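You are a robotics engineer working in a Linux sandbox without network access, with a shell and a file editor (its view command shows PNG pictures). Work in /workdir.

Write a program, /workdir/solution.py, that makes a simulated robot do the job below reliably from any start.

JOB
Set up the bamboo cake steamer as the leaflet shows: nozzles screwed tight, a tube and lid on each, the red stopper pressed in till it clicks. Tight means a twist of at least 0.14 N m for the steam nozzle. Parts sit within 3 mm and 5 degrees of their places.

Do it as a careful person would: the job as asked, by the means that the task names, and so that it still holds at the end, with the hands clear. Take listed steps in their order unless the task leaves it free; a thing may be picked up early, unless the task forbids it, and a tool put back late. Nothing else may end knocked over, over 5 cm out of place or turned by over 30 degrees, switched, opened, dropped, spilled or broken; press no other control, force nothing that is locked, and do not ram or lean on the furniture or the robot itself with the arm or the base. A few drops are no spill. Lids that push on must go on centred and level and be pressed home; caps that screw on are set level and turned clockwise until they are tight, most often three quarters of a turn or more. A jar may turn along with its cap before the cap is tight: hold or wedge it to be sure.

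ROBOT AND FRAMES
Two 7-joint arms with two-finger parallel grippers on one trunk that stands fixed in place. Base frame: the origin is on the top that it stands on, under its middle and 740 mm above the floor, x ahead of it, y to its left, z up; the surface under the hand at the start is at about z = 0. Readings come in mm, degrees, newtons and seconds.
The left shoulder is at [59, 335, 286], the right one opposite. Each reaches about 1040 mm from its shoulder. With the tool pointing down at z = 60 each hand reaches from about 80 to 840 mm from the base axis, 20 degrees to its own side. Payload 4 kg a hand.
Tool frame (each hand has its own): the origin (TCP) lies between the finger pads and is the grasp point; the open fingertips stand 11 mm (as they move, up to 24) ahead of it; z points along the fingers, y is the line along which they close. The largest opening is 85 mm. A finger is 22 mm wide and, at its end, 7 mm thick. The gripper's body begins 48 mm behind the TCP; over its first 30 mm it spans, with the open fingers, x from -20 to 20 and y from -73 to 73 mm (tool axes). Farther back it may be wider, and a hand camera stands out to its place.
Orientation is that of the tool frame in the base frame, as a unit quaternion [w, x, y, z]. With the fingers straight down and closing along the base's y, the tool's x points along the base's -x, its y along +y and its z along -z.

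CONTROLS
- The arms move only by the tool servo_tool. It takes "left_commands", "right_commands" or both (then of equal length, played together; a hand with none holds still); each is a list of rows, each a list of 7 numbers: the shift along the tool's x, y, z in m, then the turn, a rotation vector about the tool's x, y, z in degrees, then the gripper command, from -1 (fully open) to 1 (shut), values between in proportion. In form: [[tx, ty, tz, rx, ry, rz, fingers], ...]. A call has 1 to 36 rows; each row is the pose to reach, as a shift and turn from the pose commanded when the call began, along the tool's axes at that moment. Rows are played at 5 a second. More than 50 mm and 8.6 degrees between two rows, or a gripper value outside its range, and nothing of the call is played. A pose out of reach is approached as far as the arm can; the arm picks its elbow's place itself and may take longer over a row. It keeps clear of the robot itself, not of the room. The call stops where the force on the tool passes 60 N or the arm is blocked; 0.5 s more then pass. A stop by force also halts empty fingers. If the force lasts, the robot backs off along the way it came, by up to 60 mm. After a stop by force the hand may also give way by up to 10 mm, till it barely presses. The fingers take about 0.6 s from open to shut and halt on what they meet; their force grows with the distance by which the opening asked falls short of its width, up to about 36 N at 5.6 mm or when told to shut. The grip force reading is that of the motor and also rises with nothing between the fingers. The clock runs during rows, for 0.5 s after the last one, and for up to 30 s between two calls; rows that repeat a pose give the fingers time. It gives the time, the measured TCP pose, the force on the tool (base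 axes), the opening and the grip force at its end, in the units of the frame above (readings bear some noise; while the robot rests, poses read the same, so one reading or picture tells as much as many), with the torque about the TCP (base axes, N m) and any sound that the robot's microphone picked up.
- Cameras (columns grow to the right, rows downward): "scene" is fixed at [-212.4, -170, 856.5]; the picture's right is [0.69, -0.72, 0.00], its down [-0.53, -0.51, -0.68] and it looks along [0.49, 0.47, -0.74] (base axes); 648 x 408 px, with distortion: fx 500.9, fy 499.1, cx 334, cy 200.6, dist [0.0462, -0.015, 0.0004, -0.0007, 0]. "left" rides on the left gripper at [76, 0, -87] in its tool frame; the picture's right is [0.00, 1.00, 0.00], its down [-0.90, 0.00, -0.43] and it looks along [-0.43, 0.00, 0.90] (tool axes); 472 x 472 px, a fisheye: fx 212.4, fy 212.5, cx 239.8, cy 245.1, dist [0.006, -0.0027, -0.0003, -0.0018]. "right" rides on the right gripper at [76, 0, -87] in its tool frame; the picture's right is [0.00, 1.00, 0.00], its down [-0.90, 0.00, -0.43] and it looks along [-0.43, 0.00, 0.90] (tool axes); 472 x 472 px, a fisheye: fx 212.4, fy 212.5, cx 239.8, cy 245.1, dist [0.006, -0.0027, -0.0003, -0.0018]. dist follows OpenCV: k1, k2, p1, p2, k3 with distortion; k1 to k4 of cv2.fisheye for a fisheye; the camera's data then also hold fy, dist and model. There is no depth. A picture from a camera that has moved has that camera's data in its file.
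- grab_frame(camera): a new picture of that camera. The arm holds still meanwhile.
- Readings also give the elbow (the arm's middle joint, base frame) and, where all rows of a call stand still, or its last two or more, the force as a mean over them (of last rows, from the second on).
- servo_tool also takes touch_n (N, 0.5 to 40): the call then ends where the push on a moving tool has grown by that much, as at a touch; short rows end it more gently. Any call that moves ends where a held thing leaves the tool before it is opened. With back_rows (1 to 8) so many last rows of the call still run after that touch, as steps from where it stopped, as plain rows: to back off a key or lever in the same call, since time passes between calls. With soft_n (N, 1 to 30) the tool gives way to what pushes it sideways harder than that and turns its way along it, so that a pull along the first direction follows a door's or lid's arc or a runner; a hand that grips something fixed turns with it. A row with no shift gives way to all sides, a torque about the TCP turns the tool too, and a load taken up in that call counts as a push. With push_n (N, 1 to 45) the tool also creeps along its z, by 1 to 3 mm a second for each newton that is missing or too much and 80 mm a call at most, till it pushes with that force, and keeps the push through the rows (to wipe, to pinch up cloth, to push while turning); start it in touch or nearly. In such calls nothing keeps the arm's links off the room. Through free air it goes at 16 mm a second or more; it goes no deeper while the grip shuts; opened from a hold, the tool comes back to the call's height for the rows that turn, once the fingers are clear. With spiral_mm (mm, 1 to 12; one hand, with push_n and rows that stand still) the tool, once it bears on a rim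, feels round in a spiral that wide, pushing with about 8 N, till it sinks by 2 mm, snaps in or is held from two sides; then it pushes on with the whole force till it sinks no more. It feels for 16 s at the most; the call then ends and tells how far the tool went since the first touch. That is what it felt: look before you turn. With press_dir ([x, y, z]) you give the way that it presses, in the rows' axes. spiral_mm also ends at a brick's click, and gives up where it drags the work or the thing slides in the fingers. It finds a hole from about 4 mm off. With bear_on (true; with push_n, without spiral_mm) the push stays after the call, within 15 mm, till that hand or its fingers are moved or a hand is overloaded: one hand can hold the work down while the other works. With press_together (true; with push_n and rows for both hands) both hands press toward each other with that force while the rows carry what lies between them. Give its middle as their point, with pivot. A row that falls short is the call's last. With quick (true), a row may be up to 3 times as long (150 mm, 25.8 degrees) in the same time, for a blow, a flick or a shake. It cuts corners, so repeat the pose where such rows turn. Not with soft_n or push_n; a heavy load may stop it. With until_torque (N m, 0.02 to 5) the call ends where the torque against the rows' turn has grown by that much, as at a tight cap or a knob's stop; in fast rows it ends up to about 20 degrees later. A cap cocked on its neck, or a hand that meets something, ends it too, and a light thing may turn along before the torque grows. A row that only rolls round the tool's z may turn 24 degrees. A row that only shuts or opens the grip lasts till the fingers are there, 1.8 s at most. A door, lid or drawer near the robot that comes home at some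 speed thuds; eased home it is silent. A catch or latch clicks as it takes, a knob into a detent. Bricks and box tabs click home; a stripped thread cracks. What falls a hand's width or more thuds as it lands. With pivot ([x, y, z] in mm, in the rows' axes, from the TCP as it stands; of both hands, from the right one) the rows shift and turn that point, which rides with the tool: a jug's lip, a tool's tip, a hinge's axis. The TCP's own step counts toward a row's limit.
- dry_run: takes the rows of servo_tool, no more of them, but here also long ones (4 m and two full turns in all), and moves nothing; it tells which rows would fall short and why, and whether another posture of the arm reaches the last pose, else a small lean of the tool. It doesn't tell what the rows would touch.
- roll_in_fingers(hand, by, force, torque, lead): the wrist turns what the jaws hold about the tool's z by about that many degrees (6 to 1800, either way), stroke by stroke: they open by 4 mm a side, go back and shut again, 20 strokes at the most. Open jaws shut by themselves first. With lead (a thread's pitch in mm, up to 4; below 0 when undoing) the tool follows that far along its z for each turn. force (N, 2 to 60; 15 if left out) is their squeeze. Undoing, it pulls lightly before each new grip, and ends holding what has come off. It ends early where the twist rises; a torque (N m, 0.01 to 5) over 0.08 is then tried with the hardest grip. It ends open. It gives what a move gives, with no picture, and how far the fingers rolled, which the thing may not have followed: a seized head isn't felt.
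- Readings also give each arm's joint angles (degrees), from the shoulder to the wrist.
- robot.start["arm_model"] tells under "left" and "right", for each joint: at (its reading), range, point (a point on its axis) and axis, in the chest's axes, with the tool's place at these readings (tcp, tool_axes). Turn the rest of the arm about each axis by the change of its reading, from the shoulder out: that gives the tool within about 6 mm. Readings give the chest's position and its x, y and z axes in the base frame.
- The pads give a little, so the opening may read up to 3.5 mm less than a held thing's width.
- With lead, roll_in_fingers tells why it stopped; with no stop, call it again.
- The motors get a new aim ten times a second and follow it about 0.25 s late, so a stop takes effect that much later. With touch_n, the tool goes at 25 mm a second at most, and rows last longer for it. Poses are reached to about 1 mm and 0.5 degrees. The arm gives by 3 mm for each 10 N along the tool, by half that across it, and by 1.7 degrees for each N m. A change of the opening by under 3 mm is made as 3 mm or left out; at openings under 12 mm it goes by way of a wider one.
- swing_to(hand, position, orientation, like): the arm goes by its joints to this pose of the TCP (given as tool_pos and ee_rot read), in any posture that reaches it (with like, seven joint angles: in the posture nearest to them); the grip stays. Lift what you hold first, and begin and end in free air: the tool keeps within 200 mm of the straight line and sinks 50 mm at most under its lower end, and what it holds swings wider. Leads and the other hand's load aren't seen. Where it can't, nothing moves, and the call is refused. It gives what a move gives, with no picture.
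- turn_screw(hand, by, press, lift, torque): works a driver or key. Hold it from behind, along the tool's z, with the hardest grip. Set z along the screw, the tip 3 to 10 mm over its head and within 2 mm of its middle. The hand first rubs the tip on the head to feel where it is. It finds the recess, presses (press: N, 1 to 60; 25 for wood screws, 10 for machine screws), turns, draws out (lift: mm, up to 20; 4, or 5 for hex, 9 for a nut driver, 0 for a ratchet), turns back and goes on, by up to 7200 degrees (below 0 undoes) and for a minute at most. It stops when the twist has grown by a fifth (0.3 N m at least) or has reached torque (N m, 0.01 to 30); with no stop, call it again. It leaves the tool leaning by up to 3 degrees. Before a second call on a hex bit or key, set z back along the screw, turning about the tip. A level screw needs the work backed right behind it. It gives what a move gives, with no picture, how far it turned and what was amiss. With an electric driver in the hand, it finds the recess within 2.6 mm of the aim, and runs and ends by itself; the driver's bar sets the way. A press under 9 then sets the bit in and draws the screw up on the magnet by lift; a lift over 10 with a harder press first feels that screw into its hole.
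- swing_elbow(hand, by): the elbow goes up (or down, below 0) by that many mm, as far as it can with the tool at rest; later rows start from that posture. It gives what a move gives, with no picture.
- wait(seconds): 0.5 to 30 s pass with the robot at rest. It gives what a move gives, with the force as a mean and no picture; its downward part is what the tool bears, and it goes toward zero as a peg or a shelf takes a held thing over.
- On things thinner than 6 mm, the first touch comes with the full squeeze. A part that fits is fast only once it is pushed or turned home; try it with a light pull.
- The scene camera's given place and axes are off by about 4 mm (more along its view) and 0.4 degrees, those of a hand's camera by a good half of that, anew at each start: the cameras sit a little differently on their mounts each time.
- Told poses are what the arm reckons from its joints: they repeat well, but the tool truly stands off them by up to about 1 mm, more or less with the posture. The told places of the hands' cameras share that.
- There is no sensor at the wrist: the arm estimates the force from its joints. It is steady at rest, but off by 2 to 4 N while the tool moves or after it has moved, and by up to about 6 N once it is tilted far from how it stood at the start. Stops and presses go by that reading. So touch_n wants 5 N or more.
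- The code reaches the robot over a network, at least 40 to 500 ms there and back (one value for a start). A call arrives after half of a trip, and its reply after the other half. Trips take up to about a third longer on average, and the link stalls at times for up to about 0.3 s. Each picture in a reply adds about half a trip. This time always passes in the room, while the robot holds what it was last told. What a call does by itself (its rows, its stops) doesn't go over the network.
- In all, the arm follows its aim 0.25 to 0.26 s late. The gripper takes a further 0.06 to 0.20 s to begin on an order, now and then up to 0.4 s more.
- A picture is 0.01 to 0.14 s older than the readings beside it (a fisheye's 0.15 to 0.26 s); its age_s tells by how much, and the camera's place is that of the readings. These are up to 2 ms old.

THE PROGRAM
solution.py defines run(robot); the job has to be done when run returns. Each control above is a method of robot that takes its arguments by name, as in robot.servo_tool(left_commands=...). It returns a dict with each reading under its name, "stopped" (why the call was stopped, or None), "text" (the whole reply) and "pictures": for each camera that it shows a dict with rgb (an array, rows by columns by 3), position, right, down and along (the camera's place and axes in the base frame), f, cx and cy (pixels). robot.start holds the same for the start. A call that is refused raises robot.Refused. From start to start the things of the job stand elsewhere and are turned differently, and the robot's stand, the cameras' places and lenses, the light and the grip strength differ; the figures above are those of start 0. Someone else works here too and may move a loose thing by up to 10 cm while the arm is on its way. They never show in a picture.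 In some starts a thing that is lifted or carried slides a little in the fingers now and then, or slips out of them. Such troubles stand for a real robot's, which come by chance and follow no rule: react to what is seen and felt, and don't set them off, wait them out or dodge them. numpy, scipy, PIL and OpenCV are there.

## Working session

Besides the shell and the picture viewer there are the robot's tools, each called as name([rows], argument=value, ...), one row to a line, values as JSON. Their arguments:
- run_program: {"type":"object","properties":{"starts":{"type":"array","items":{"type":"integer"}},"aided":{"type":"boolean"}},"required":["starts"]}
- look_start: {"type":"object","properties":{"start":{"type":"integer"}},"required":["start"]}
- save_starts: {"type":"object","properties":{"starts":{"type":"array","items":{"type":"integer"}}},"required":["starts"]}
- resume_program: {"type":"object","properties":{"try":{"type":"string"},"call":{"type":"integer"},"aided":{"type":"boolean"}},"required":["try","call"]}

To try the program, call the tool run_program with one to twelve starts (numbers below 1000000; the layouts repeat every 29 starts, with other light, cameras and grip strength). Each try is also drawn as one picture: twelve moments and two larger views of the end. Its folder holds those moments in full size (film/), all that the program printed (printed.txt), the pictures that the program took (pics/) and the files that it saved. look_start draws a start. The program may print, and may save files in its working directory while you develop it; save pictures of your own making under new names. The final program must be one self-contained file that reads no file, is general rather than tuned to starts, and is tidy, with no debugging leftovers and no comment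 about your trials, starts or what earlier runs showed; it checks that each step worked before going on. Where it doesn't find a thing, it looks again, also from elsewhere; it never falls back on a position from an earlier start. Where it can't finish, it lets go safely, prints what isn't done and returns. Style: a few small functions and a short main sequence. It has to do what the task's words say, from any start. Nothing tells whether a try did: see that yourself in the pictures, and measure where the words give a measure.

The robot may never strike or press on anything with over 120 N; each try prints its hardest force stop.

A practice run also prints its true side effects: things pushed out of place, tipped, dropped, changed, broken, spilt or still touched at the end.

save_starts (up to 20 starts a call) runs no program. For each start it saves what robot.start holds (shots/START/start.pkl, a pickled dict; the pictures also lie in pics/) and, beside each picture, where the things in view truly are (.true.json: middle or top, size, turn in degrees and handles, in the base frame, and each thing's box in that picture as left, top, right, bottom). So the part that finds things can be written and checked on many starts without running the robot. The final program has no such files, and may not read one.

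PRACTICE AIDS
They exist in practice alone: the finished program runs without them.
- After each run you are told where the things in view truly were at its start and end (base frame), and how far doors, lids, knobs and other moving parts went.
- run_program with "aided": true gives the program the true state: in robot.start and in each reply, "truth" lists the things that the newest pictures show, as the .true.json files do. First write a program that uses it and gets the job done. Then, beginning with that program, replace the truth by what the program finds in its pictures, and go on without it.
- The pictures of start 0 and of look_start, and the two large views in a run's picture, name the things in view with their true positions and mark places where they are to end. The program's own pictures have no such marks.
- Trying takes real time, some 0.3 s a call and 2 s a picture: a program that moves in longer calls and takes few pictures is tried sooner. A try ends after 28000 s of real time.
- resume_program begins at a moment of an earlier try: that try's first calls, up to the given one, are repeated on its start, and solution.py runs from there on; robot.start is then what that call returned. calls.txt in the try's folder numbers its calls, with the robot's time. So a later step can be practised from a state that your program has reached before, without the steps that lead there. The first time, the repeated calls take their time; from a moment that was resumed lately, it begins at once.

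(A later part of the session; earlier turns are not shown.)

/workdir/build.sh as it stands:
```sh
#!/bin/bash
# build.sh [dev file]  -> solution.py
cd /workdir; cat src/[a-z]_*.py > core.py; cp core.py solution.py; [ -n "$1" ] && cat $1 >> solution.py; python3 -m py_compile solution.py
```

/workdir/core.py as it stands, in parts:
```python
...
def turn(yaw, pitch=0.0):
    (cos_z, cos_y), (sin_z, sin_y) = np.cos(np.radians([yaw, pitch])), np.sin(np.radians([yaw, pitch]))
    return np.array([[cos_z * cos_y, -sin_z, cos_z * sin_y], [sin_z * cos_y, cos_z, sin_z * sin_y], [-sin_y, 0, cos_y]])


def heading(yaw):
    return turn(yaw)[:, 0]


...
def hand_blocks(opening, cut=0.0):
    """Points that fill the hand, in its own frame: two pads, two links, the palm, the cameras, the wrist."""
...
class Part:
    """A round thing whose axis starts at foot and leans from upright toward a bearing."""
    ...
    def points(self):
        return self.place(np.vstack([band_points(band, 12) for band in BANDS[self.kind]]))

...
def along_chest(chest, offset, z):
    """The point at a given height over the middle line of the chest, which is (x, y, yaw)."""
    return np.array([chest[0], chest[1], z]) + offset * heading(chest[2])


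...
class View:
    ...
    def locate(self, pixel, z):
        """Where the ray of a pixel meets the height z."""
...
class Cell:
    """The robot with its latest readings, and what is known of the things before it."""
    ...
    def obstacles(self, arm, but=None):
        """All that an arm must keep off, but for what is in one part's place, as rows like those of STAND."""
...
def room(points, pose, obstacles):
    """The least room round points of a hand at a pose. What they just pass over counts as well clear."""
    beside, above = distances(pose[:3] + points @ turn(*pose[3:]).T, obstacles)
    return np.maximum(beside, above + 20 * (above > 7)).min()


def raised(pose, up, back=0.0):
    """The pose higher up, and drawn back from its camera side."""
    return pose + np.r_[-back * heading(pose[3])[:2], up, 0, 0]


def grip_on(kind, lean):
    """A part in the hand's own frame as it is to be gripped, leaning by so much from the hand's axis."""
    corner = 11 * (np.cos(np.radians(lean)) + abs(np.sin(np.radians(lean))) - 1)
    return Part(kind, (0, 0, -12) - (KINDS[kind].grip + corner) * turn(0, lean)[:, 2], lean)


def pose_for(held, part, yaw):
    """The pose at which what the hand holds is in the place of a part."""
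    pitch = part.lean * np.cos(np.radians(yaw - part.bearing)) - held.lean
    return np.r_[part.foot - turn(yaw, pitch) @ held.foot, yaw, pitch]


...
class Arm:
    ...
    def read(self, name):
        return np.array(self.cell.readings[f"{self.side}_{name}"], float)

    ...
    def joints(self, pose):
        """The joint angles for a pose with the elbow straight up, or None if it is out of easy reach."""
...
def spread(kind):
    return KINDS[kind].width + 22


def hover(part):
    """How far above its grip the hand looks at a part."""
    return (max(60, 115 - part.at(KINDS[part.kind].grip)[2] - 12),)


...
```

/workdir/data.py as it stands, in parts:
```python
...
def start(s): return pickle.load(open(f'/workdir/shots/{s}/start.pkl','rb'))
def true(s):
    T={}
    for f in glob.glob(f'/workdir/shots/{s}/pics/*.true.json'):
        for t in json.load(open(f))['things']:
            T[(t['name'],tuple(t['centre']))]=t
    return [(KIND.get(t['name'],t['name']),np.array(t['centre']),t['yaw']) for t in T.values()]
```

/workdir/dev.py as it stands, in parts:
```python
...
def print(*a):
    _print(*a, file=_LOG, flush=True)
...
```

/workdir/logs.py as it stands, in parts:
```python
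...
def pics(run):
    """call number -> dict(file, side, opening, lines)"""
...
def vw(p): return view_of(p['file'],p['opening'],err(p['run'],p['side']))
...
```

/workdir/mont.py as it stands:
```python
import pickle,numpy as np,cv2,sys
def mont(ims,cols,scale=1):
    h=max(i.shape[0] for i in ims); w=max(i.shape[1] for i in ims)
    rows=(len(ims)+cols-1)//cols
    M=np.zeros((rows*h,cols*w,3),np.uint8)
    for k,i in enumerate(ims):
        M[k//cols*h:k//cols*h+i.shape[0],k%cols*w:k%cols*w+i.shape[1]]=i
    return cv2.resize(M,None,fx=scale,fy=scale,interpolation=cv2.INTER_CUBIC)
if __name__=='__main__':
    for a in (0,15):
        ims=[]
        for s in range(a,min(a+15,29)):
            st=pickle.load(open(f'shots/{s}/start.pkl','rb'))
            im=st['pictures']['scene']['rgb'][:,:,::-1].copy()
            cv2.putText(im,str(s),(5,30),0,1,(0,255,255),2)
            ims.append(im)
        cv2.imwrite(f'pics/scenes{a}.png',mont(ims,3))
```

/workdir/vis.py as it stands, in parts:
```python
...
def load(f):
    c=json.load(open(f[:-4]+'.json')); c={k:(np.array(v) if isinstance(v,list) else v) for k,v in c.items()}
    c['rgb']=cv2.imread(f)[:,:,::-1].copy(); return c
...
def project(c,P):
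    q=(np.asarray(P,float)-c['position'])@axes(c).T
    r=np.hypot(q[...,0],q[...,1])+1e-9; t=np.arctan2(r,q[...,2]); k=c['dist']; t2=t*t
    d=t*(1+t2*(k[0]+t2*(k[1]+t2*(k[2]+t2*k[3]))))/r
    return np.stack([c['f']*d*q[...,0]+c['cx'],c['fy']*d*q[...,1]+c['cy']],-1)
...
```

```bash
cd /workdir && python3 - <<'E'
from logs import *
from vis import load
ims=[]
for run in ('013_start56',):
    P=pics(run)
    for n,p in P.items():
        v=vw(p); px=v.project(np.array([60,0,30.])); 
        if np.hypot(*(px-240))<170: print(run,n,p['file'],v.pose,px)
E
cat m.py; cat vis.py | head -30
```

```text
013_start56 5 runs/013_start56/pics/007_left.png [362.8 540.9 300.3  35.2   0.2] [319.7 370. ]
013_start56 16 runs/013_start56/pics/022_left.png [385.5  38.3 174.5  -1.5   0.1] [262.2 373.1]
013_start56 29 runs/013_start56/pics/039_right.png [387.4 -41.1 174.8   1.4   0.1] [214.5 374.2]
013_start56 40 runs/013_start56/pics/053_right.png [ 191.8   27.6  116.  -194.9    0.3] [160.3 100.8]
013_start56 46 runs/013_start56/pics/061_right.png [ 193.7   29.5  260.3 -195.     0.2] [193.8 121.1]
013_start56 73 runs/013_start56/pics/094_left.png [ 161.3 -148.9  116.5  -90.1    0.3] [315.  340.8]
013_start56 132 runs/013_start56/pics/161_right.png [348.7 102.  147.   30.3   0. ] [207.3 380. ]
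013_start56 149 runs/013_start56/pics/181_right.png [386.3 124.3 177.3   2.2   0.5] [291.2 371. ]
013_start56 157 runs/013_start56/pics/189_right.png [342.6 -39.7 202.4  -0.1   0.4] [219.1 351.4]
013_start56 164 runs/013_start56/pics/196_right.png [387.2 -39.6 216.6  -0.1   0.4] [220.6 358. ]
013_start56 211 runs/013_start56/pics/246_right.png [342.7 -40.5 230.1   0.1   0.2] [218.5 341.7]
013_start56 218 runs/013_start56/pics/253_right.png [385.9 -40.1 259.8  -0.2   0.3] [222.  342.9]
013_start56 224 runs/013_start56/pics/260_left.png [ 238.  -204.5  115.2  -30.2    0.2] [187.4 380.7]
013_start56 229 runs/013_start56/pics/265_left.png [340.2  41.8 230.6   0.1   0.3] [259.5 339.6]
013_start56 236 runs/013_start56/pics/272_left.png [387.2  40.8 259.1  -0.4   0.3] [257.9 342.5]
import sys,cv2,numpy as np
from mont import mont
# usage: m.py out cols scale rot files...
out,cols,scale,rot=sys.argv[1],int(sys.argv[2]),float(sys.argv[3]),int(sys.argv[4])
ims=[]
for f in sys.argv[5:]:
    im=cv2.imread(f)
    if rot: im=im[::-1,::-1].copy()
    cv2.putText(im,f.split('/')[-1][:-4],(2,14),0,.5,(0,255,255),1)
    ims.append(im)
cv2.imwrite(out,mont(ims,cols,scale))
import numpy as np,cv2,json
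def load(f):
    c=json.load(open(f[:-4]+'.json')); c={k:(np.array(v) if isinstance(v,list) else v) for k,v in c.items()}
    c['rgb']=cv2.imread(f)[:,:,::-1].copy(); return c
def axes(c): return np.array([c['right'],c['down'],c['along']])
def project(c,P):
    q=(np.asarray(P,float)-c['position'])@axes(c).T
    r=np.hypot(q[...,0],q[...,1])+1e-9; t=np.arctan2(r,q[...,2]); k=c['dist']; t2=t*t
    d=t*(1+t2*(k[0]+t2*(k[1]+t2*(k[2]+t2*k[3]))))/r
    return np.stack([c['f']*d*q[...,0]+c['cx'],c['fy']*d*q[...,1]+c['cy']],-1)
def rays(c,uv):
    uv=np.asarray(uv,float); x=(uv[...,0]-c['cx'])/c['f']; y=(uv[...,1]-c['cy'])/c['fy']; d=np.hypot(x,y)+1e-9; t=d.copy(); k=c['dist']
    for _ in range(6):
        t2=t*t; t=d/(1+t2*(k[0]+t2*(k[1]+t2*(k[2]+t2*k[3]))))
    return np.stack([np.sin(t)*x/d,np.sin(t)*y/d,np.cos(t)],-1)@axes(c)
def plane(c,o,u,v,a,b,res,interp=cv2.INTER_CUBIC):
    A,B=np.meshgrid(np.arange(-a,a+1e-6,res),np.arange(-b,b+1e-6,res))
    uv=project(c,np.array(o)+A[...,None]*np.array(u)+B[...,None]*np.array(v)).astype(np.float32)
    return cv2.remap(c['rgb'],uv[...,0],uv[...,1],interp)
def tri(cs,uvs):
    A=np.zeros((3,3));b=np.zeros(3)
    for c,uv in zip(cs,uvs):
        d=rays(c,uv);M=np.eye(3)-np.outer(d,d);A+=M;b+=M@c['position']
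    return np.linalg.solve(A,b)
```

View /workdir/runs/013_start56/film.png

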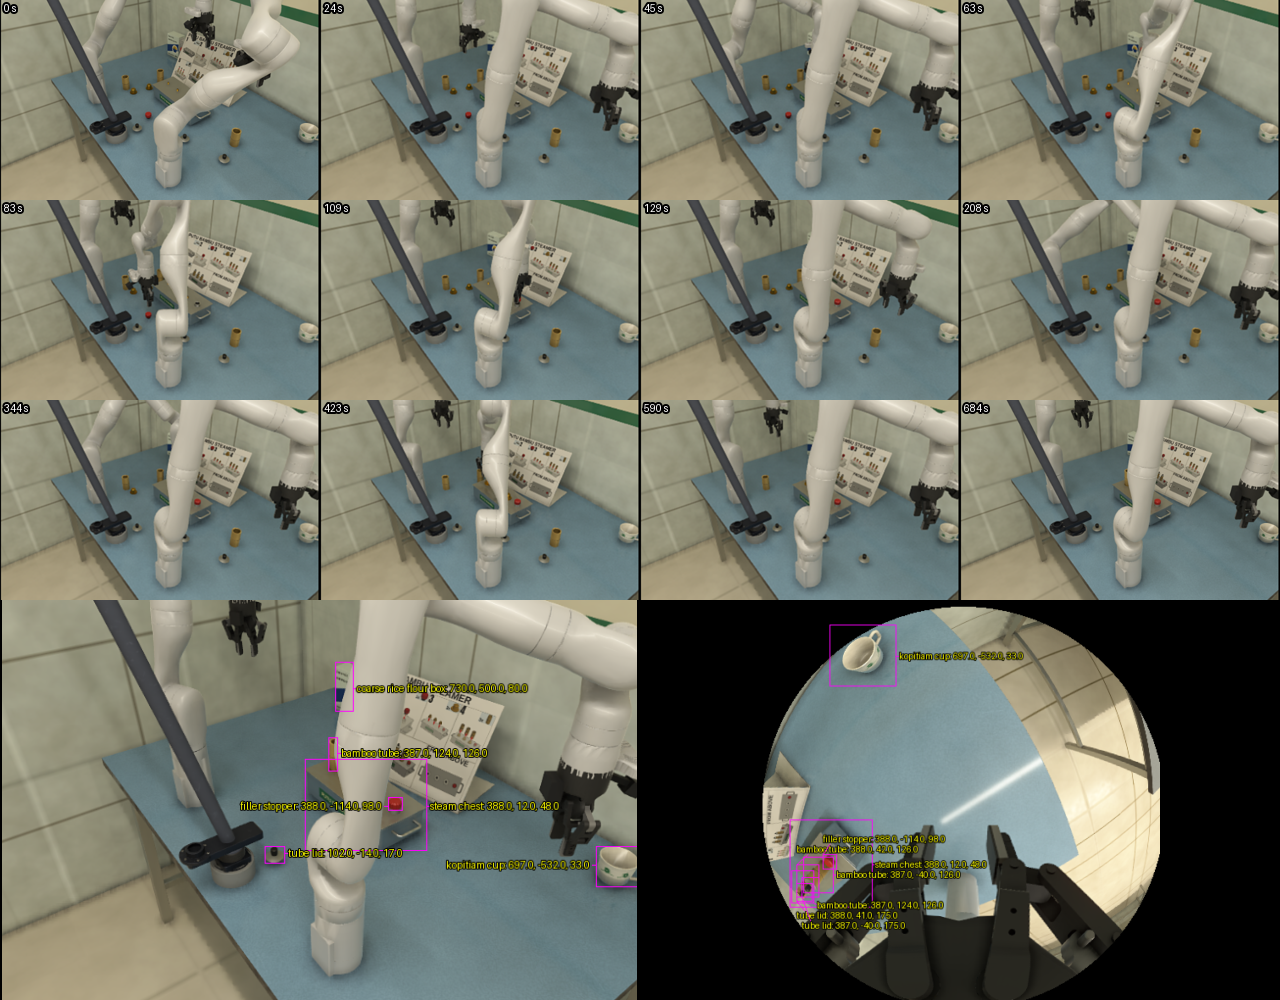

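```bash
cd /workdir && python3 - <<'E'
from logs import *
P=pics('013_start56')
ims=[]
for n in (40,46):
    v=vw(P[n]); im=v.picture['rgb'][:,:,::-1].copy()
    S=4
    c=v.project(np.array([30,0,50.])).astype(int)
    x0,y0=max(c[0]-110,0),max(c[1]-90,0)
    im=cv2.resize(im[y0:y0+180,x0:x0+220],None,fx=S,fy=S,interpolation=cv2.INTER_CUBIC)
    im=np.uint8(255*(im/255.)**0.6)
    def line(P3,col):
        px=(v.project(np.array(P3,float))-(x0,y0)+0.5)*S-0.5
        cv2.polylines(im,[np.int32(px)],False,col,1,cv2.LINE_AA)
    def box(x0_,x1,y0_,y1,z,col):
        cs=[(x0_,y0_,z),(x1,y0_,z),(x1,y1,z),(x0_,y1,z),(x0_,y0_,z)]
        line(np.vstack([np.linspace(a,b,10) for a,b in zip(cs,cs[1:])]),col)
    box(-99,75,-25,25,100,(0,255,0))
    line([45*heading(a)+[0,0,0] for a in range(0,361,10)],(0,255,255))
    print(n,x0,y0)
    ims.append(im)
cv2.imwrite('o.png',np.hstack(ims))
E
```

```text
40 32 0
46 75 9
```

View /workdir/o.png

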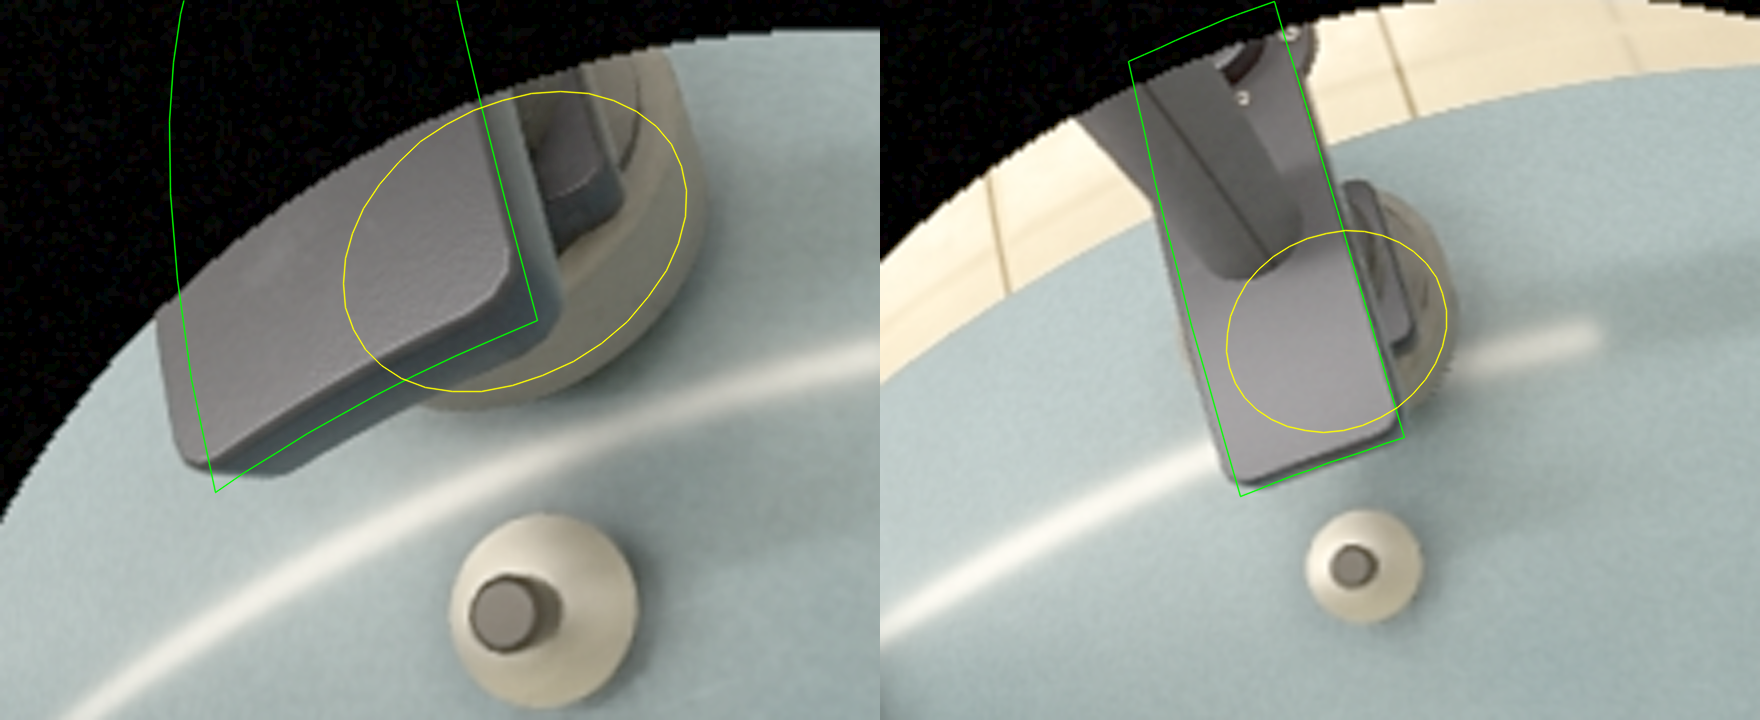

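```bash
cd /workdir && python3 - <<'E'
from logs import *
P=pics('013_start56')
a,b=vw(P[40]),vw(P[46])
def px(p,x0,y0): return (np.array(p)+0.5)/4-0.5+(x0,y0)
for p,q in (((186,474),(1230-880,489)),((514,281),(1401-880,431))):
    u,w=px(p,32,0),px(q,75,9)
    r=least_squares(lambda X:np.r_[a.project(X)-u,b.project(X)-w],[70,0,100.]); print(r.x,r.fun)
# lower corner
for z in (70,75,80,85): print(z,a.locate(px((562,325),32,0),z),a.locate(px((270,485),32,0),z))
# pole foot
print([b.locate(px(p,75,9),95) for p in ((1215-880,270),(1260-880,278),(1300-880,235))])
for z in (0,20,30): print(z,[np.hypot(*a.locate(px(p,32,0),z)[:2]).round(1) for p in ((470,408),(600,370),(700,230))])
E
python3 - <<'E'
import json
for s in (27,8,25,3):
    import pickle
    st=pickle.load(open(f'/workdir/shots/{s}/start.pkl','rb')); print(st['pictures']['scene']['position'], st['arm_model']['left'] if s==27 else '')
E
```

```text
[ 72.2 -25.6 105.1] [-0.   0.3  0.1 -0.5]
[ 75.   26.5 112.9] [-0.2  0.2  0.5 -0.5]
70 [63.9 21.7 70. ] [ 66.5 -34.9  70. ]
75 [66.1 22.7 75. ] [ 68.6 -31.7  75. ]
80 [68.3 23.7 80. ] [ 70.6 -28.5  80. ]
85 [70.4 24.7 85. ] [ 72.7 -25.4  85. ]
[array([ -0.5, -15.3,  95. ]), array([ 8.6, -2.8, 95. ]), array([-0.9, 12. , 95. ])]
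0 [np.float64(49.2), np.float64(50.8), np.float64(49.0)]
20 [np.float64(54.2), np.float64(58.6), np.float64(54.2)]
30 [np.float64(57.3), np.float64(62.5), np.float64(57.3)]
[ 100.6   69.  1092.9] {'at': [24.38, 38.96, -18.03, 53.92, 11.25, 88.53, 141.25], 'range': [[-175.0, 175.0], [-126.0, 126.0], [-175.0, 175.0], [2.0, 145.0], [-175.0, 175.0], [-117.0, 117.0], [-175.0, 175.0]], 'point': [[60.0, 330.0, -128.3], [62.2, 334.9, 0.0], [185.3, 286.1, 163.6], [301.9, 226.6, 328.5], [460.3, 91.0, 324.4], [542.6, 24.4, 321.8], [542.6, 24.3, 154.3]], 'axis': [[0.0, 0.0, -1.0], [0.4128, 0.9108, 0.0], [0.5727, -0.2595, 0.7776], [0.6117, 0.7668, -0.1946], [0.7783, -0.6273, -0.0253], [0.6275, 0.7786, 0.0004], [0.0005, 0.0001, -1.0]], 'slides': [False, False, False, False, False, False, False], 'tcp': [542.6, 24.3, 12.3], 'tool_axes': [[-1.0, 0.0021, -0.0005], [0.0021, 1.0, 0.0001], [0.0005, 0.0001, -1.0]]}
[-303.9 -593.1 1203.6] 
[1131.5  556.6  658.1] 
[-383.9 -641.8 1078.6] 
```

```bash
cd /workdir && ./build.sh dev.py && cat > t12.py <<'E'
from core import *; from data import *
np.set_printoptions(precision=0,suppress=True)
class R:
    Refused=KeyError
    def __init__(s,st): s.start=st
s=27
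st=start(s); T=true(s); ch=[t for t in T if t[0]=='chest'][0]; cell=Cell(R(st)); cell.chest=np.r_[ch[1][:2],ch[2]]
part=Part('lid',(102,-14,0)); cell.loose=[part]
for arm in cell.arms:
  for lean in (0,-10,-20,-30,-40,10,20,30):
    held=grip_on('lid',lean)
    out=[]
    for yaw in (-30,-15,0,15,30,165,180,195):
        pose=pose_for(held,part,yaw); ob=cell.obstacles(arm,part); hand=np.vstack(hand_blocks(spread('lid'),cut=10))
        out.append(f"{yaw}:{'-' if arm.joints(pose) is None else 'J'} {room(hand,pose,ob):.0f} {room(np.r_[hand,held.points()],raised(pose,*hover(part)),ob):.0f}")
    print(arm.side,lean,*out,sep=' | ')
E
python3 t12.py
```

```text
left | 0 | -30:J 1 4 | -15:J 4 5 | 0:J 7 4 | 15:J 0 5 | 30:J 0 4 | 165:J -13 -13 | 180:J -14 -14 | 195:J -22 -22
left | -10 | -30:J 6 4 | -15:J 10 5 | 0:J 14 4 | 15:J 3 5 | 30:J 0 4 | 165:J -17 -17 | 180:J -14 -14 | 195:J -21 -21
left | -20 | -30:J 8 4 | -15:J 13 5 | 0:J 17 4 | 15:J 9 5 | 30:J 0 4 | 165:J -19 -19 | 180:J -14 -14 | 195:J -25 -25
left | -30 | -30:J 9 4 | -15:J 14 5 | 0:J 18 4 | 15:J 11 5 | 30:J 4 4 | 165:J -21 -21 | 180:J -14 -14 | 195:J -25 -25
left | -40 | -30:J 10 4 | -15:J 15 5 | 0:J 19 4 | 15:J 12 5 | 30:J 6 4 | 165:J -24 -22 | 180:J -24 -14 | 195:J -25 -25
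left | 10 | -30:J -22 -22 | -15:J -12 -12 | 0:J -11 -11 | 15:J -21 -21 | 30:J -7 -7 | 165:J -2 -2 | 180:J -2 -2 | 195:J -5 -5
left | 20 | -30:J -24 -24 | -15:J -12 -12 | 0:J -11 -11 | 15:J -25 -25 | 30:J -7 -7 | 165:J 13 5 | 180:J 17 4 | 195:J 9 5
left | 30 | -30:- -24 -24 | -15:- -14 -14 | 0:- -11 -11 | 15:- -25 -25 | 30:- -8 -6 | 165:- 14 5 | 180:- 18 4 | 195:- 11 5
right | 0 | -30:J 1 4 | -15:J 4 5 | 0:J 7 4 | 15:J 0 5 | 30:J 0 4 | 165:J -13 -13 | 180:J -14 -14 | 195:J -22 -22
right | -10 | -30:J 6 4 | -15:J 10 5 | 0:J 14 4 | 15:J 3 5 | 30:J 0 4 | 165:J -17 -17 | 180:J -14 -14 | 195:J -21 -21
right | -20 | -30:J 8 4 | -15:J 13 5 | 0:J 17 4 | 15:J 9 5 | 30:J 0 4 | 165:J -19 -19 | 180:J -14 -14 | 195:J -25 -25
right | -30 | -30:J 9 4 | -15:J 14 5 | 0:J 18 4 | 15:J 11 5 | 30:J 4 4 | 165:J -21 -21 | 180:J -14 -14 | 195:J -25 -25
right | -40 | -30:J 10 4 | -15:J 15 5 | 0:J 19 4 | 15:J 12 5 | 30:J 6 4 | 165:J -24 -22 | 180:J -24 -14 | 195:J -25 -25
right | 10 | -30:J -22 -22 | -15:J -12 -12 | 0:J -11 -11 | 15:J -21 -21 | 30:J -7 -7 | 165:J -2 -2 | 180:J -2 -2 | 195:J -5 -5
right | 20 | -30:- -24 -24 | -15:J -12 -12 | 0:J -11 -11 | 15:J -25 -25 | 30:- -7 -7 | 165:J 13 5 | 180:J 17 4 | 195:- 9 5
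right | 30 | -30:- -24 -24 | -15:- -14 -14 | 0:- -11 -11 | 15:- -25 -25 | 30:- -8 -6 | 165:- 14 5 | 180:- 18 4 | 195:- 11 5
```

```bash
cd /workdir && python3 summ.py 013 | cut -c1-170; grep -h -B3 "not in the fingers" runs/01[23]*/printed.txt | grep -v "not in the" | cut -c1-150 | grep -i "left the\|held"
```

```text
runs/013_start29
    fit nozzle 2 - it needs a new grip restage lean 0.0 lean -20
    fit nozzle 2 - the nozzle is not in the fingers 
    fit nozzle 2 - it needs a new grip restage lean 0.0 lean -30
    fit lid 3 - it needs a new grip restage lean 0.0 lean -10
    rolled 720 348* 720 349* 720 353* snap  push_=33
runs/013_start30
    fit tube 1 - it needs a new grip restage lean 0.0 lean -30
    rolled 720 345* 720 369* 720 358* snap  touch=6
runs/013_start31
    fit nozzle 2 - it needs a new grip RIM [-2.1 13. ] q1.00 [395.4 287.5 127.7] true [395.0, 288.0, 128.0] tilt 1
    fit nozzle 2 - it needs a new grip RIM [-2.3 13.4] q0.74 [440.3 299.9 127.9] true [441.0, 302.0, 128.0] tilt 0
    fit nozzle 1 - it needs a new grip restage lean 0.0 lean -30
    fit tube 2 - the tube is not in the fingers 
    fit tube 1 - the tube is not in the fingers 
      ODD bamboo tube [529.0, 532.0, 21.0] tilt 90
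    fit tube 1 - it needs a new grip restage lean 90.0 lean 70
    fit tube 1 - it needs a new grip RIM [1.9 9.2] q0.82 [378.9 366.6 170.6] true [379.0, 366.0, 166.0] tilt 0
    rolled 720 348* 720 359* 720 358* snap  push_=33
runs/013_start34
    fit lid 1 - it needs a new grip restage lean 0.0 lean -20
    rolled 720 360* 720 366* 720 361* snap  push_=20
runs/013_start35
    fit nozzle 1 - the nozzle is not in the fingers 
      ODD steam nozzle [443.0, -171.0, 17.0] tilt 109
    fit nozzle 3 - no nozzle is found within reach 
    rolled 720 344* 720 375* snap  push_=20
runs/013_start37
    fit nozzle 1 - it needs a new grip restage lean 0.0 lean -20
    fit lid 2 - the lid is not in the fingers 
    fit lid 3 - it needs a new grip restage lean 0.0 lean -30
    rolled 720 348* 720 322* 720 322* snap  push_=33
runs/013_start38
    rolled 720 356* 720 359* 720 333* snap  push_=20
runs/013_start41
    fit tube 1 - it needs a new grip restage lean 0.0 lean -30
    rolled 720 339* 720 348* 720 345* snap  push_=33
runs/013_start45
    rolled 720 363* 720 364* 720 353* snap  push_=20
runs/013_start50
    fit nozzle 3 - the nozzle is not in the fingers 
      ODD steam nozzle [186.0, 159.0, 17.0] tilt 113
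    fit nozzle 3 - no nozzle is found within reach 
    rolled 720 349* 720 350* snap  push_=20
runs/013_start54
    fit nozzle 1 - it needs a new grip RIM [-1.8 10.7] q0.73 [293.3 449.9 129.7] true [294.0, 448.0, 130.0] tilt 0
    fit nozzle 1 - there is no free place to stand the nozzle 
    stand_back - there is no free place to stand the nozzle 
    rolled snap  push_=20
runs/013_start56
    fit stopper 0 - the stopper is not in the fingers 
    fit lid 3 - no lid is found within reach 
    rolled 720 348* 720 322* 720 360* snap  push_=33
```

```bash
cd /workdir && for r in 013_start29 013_start31 013_start35 013_start37 013_start50 013_start56; do echo $r; grep -B4 "not in the fingers" runs/$r/printed.txt | cut -c1-230; done; grep -n "left the\|held thing" runs/013_start50/calls.txt | head -3; sed -n 1,6p runs/013_start50/calls.txt | cut -c1-200
```

```text
013_start29
    find_parts: [('nozzle', 219, 375), ('nozzle', 198, 526), ('tube', 309, 562)] cpu 0.2
    sight nozzle at [218.8 374.8  13.5] score 0.97 q 0.93 -> [ 0.1 -0.1  0. ] (0.0, 18) true [220.0, 374.0, 14.0] tilt 0 z [0.0, 27.0]
  #114 307.8 r servo_t right=3 touch=9 [218.4 372.7  32.1  89.9 -10.2] F[ 0.3 -0.5  0.2] Tz-0.01 o50.4 J[75 65 -3 50  1 56 13]  
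  #115 309.1 r servo_t right=1 [ 218.4  372.8   32.5 -269.6  -10.3] F[ 0.5 -0.8  0.5] Tz0.04 o0.0 J[75 65 -4 50  1 56 14]  
fit nozzle 2 - the nozzle is not in the fingers
013_start31
    sight tube at [177.3 263.2  40.1] score 0.91 q 1.00 -> [-0.6  0.   0. ] (0.0, 15) true [177.0, 263.0, 40.0] tilt 0 z [0.0, 80.0]
  #220 674.6 r servo_t right=3 touch=9 [ 177.   261.4   73.4 -269.9   -9.8] F[ 0.2  0.4 -1. ] Tz0.26 o64.0 J[ 70  48 -14  82  12  42   3]  
  #221 676.3 r servo_t right=1 [ 177.2  261.5   73.8 -270.   -10.1] F[ 0.5  0.5 -0.8] Tz0.14 o41.6 J[ 70  48 -14  82  12  42   3]  
  #222 678.0 r servo_t right=9 [277.8 247.3 165.3  68.9  -9.9] F[ 0.1  0.3 -1.6] Tz0.03 o0.0 J[64 42 -9 73  8 56 -6] stopped in row 5 (right hand): the held thing left the tool; the commanded pose is now the measured one 
fit tube 2 - the tube is not in the fingers
--
    sight tube at [499.5 557.5  40.1] score 0.94 q 0.99 -> [ 0.4 -0.2 -0. ] (0.0, -15) true [501.0, 558.0, 40.0] tilt 0 z [0.0, 80.0]
  #248 725.8 l servo_t left_=3 touch=9 [499.1 557.4  71.4 -60.3  -0.1] F[0.4 0.6 1.2] Tz0.16 o63.2 J[-15  41  20  96 -18  46 103]  
  #249 727.4 l servo_t left_=1 [499.6 557.5  72.  -60.3  -0.1] F[0.6 0.4 1.3] Tz0.16 o40.8 J[-15  41  20  96 -18  46 103]  
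  #250 729.3 l servo_t left_=10 [442.  424.  201.8 -92.6   0.3] F[-0.4  1.7  1. ] Tz0.10 o0.0 J[ -2  18  15 106  -5  56 112] stopped in row 7 (left hand): the held thing left the tool; the commanded pose is now the measured one 
fit tube 1 - the tube is not in the fingers
013_start35
    sight nozzle at [ 443.7 -230.3   13.5] score 0.94 q 0.97 -> [ 0.5 -0.7  0. ] (0.0, 21) true [445.0, -230.0, 14.0] tilt 0 z [0.0, 27.0]
  #59 138.7 r servo_t right=3 touch=9 [ 443.4 -231.    30.8  -75.     0. ] F[ 0.8  0.5 -0.1] Tz-0.01 o50.4 J[ 28  38  19 116 -24  29 -66]  
  #60 140.4 r servo_t right=1 [ 444.3 -229.8   31.4  -75.    -0. ] F[1.5 1.3 3.7] Tz0.12 o29.2 J[ 28  38  19 116 -24  30 -66]  
  #61 142.9 r servo_t right=11 [412.7 -27.1 160.8 -62.7  -0.4] F[-0.1 -0.6  0.1] Tz0.09 o0.0 J[ 56  31  23  96 -13  56 -91] stopped in row 8 (right hand): the held thing left the tool; the commanded pose is now the measured one 
fit nozzle 1 - the nozzle is not in the fingers
013_start37
    find_parts: [('lid', 195, -106)] cpu 0.1
    sight lid at [ 195.2 -106.5   17. ] score 0.96 q 0.89 -> [-0.5  0.   0. ] (0.0, 1) true [194.0, -107.0, 17.0] tilt 0 z [0.0, 34.0]
  #259 687.7 l servo_t left_=3 touch=9 [ 195.  -106.4   41.     0.     0.1] F[-0.3  0.5  1.2] Tz0.35 o38.4 J[ 73  40   0 104  -1  36 -72]  
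  #260 689.0 l servo_t left_=1 [ 195.  -106.3   40.9    0.     0.1] F[-0.1  0.4  1.4] Tz0.35 o0.0 J[ 73  40   0 104  -1  36 -72]  
fit lid 2 - the lid is not in the fingers
013_start50
    sight nozzle at [109.1 189.6  13.5] score 0.94 q 0.94 -> [-0.3 -0.4  0. ] (0.0, 21) true [108.0, 191.0, 14.0] tilt 0 z [0.0, 27.0]
  #121 414.1 r servo_t right=3 touch=9 [108.7 188.5  31.  -60.3  -0. ] F[-0.4  0.1  0.3] Tz0.25 o50.8 J[  86   47    3   90   -3   43 -142]  
  #122 415.1 r servo_t right=1 [108.6 188.5  31.5 -60.3  -0.3] F[ 0.6 -0.5 -0.2] Tz0.12 o28.3 J[  86   47    3   90   -3   43 -143]  
  #123 417.0 r servo_t right=10 [229.7 136.7 123.2 -51.8   0.4] F[0.2 1.5 0. ] Tz0.07 o0.0 J[  70   36    1   92   -1   52 -121] stopped in row 6 (right hand): the held thing left the tool; the commanded pose is now the measured o
fit nozzle 3 - the nozzle is not in the fingers
013_start56
    find_parts: [('stopper', 194, 29), ('lid', 103, -14), ('nozzle', 343, 254), ('nozzle', 161, -150), ('nozzle', 247, 270), ('lid', 239, -201)] cpu 0.2
    sight stopper at [194.   29.1  14.5] score 0.99 q 1.00 -> [-0.6  0.6  0. ] (0.0, -15) true [194.0, 29.0, 15.0] tilt 0 z [0.0, 29.0]
  #41 88.3 r servo_t right=3 touch=9 [ 193.    29.3   36.1 -194.9   -0.2] F[0.9 0.5 0.8] Tz0.00 o54.0 J[ 58  37 -17 118  21  28  75]  
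  #42 89.7 r servo_t right=1 [ 193.5   30.    36.1 -194.9   -0.1] F[0.9 0.5 0. ] Tz0.01 o0.0 J[ 58  37 -16 118  21  28  75]  
fit stopper 0 - the stopper is not in the fingers
1 8.2 s swing_to
2 16.2 s swing_to
3 17.6 s servo_tool
4 18.9 s wait
5 19.1 s grab_frame
6 22.2 s servo_tool
```

```bash
cd /workdir && python3 - <<'E'
from logs import *
P=pics('013_start56')
import re
ch=np.array(eval(re.findall(r'calibrate: left .* chest \[(.*?)\]',open('runs/013_start56/printed.txt').read())[0].replace('. ','.0 ').split().__repr__()),float); print(ch)
ims=[]
for n in (73,52,57,34):
    n=min(P,key=lambda k:abs(k-n)); v=vw(P[n]); im=v.picture['rgb'][:,:,::-1].copy()
    S=3; W=150
    c=v.project(along_chest(ch,165,50)).astype(int)
    x0,y0=np.clip(c-W//2,0,472-W)
    im=cv2.resize(im[y0:y0+W,x0:x0+W],None,fx=S,fy=S,interpolation=cv2.INTER_CUBIC)
    im=np.uint8(255*(im/255.)**0.7)
    def line(P3,col):
        px=(v.project(along_chest(ch,0,0)+np.array(P3,float)@turn(ch[2]).T)-(x0,y0)+0.5)*S-0.5
        cv2.polylines(im,[np.int32(px)],False,col,1,cv2.LINE_AA)
    def box(x0_,x1,y0_,y1,z,col):
        cs=[(x0_,y0_,z),(x1,y0_,z),(x1,y1,z),(x0_,y1,z),(x0_,y0_,z)]
        line(np.vstack([np.linspace(a,b,30) for a,b in zip(cs,cs[1:])]),col)
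    box(-162,162,-73,73,81,(0,255,0)); box(162,195,-40,40,55,(0,255,255))
    print(n,v.pose)
    ims.append(im)
cv2.imwrite('o.png',np.hstack(ims))
E
```

```text
[387.8  12.1 -89.7]
73 [ 161.3 -148.9  116.5  -90.1    0.3]
54 [ 412.2 -153.7  149.8 -239.8    0.1]
54 [ 412.2 -153.7  149.8 -239.8    0.1]
33 [388.1 -42.1 174.5  81.2   0.4]
```

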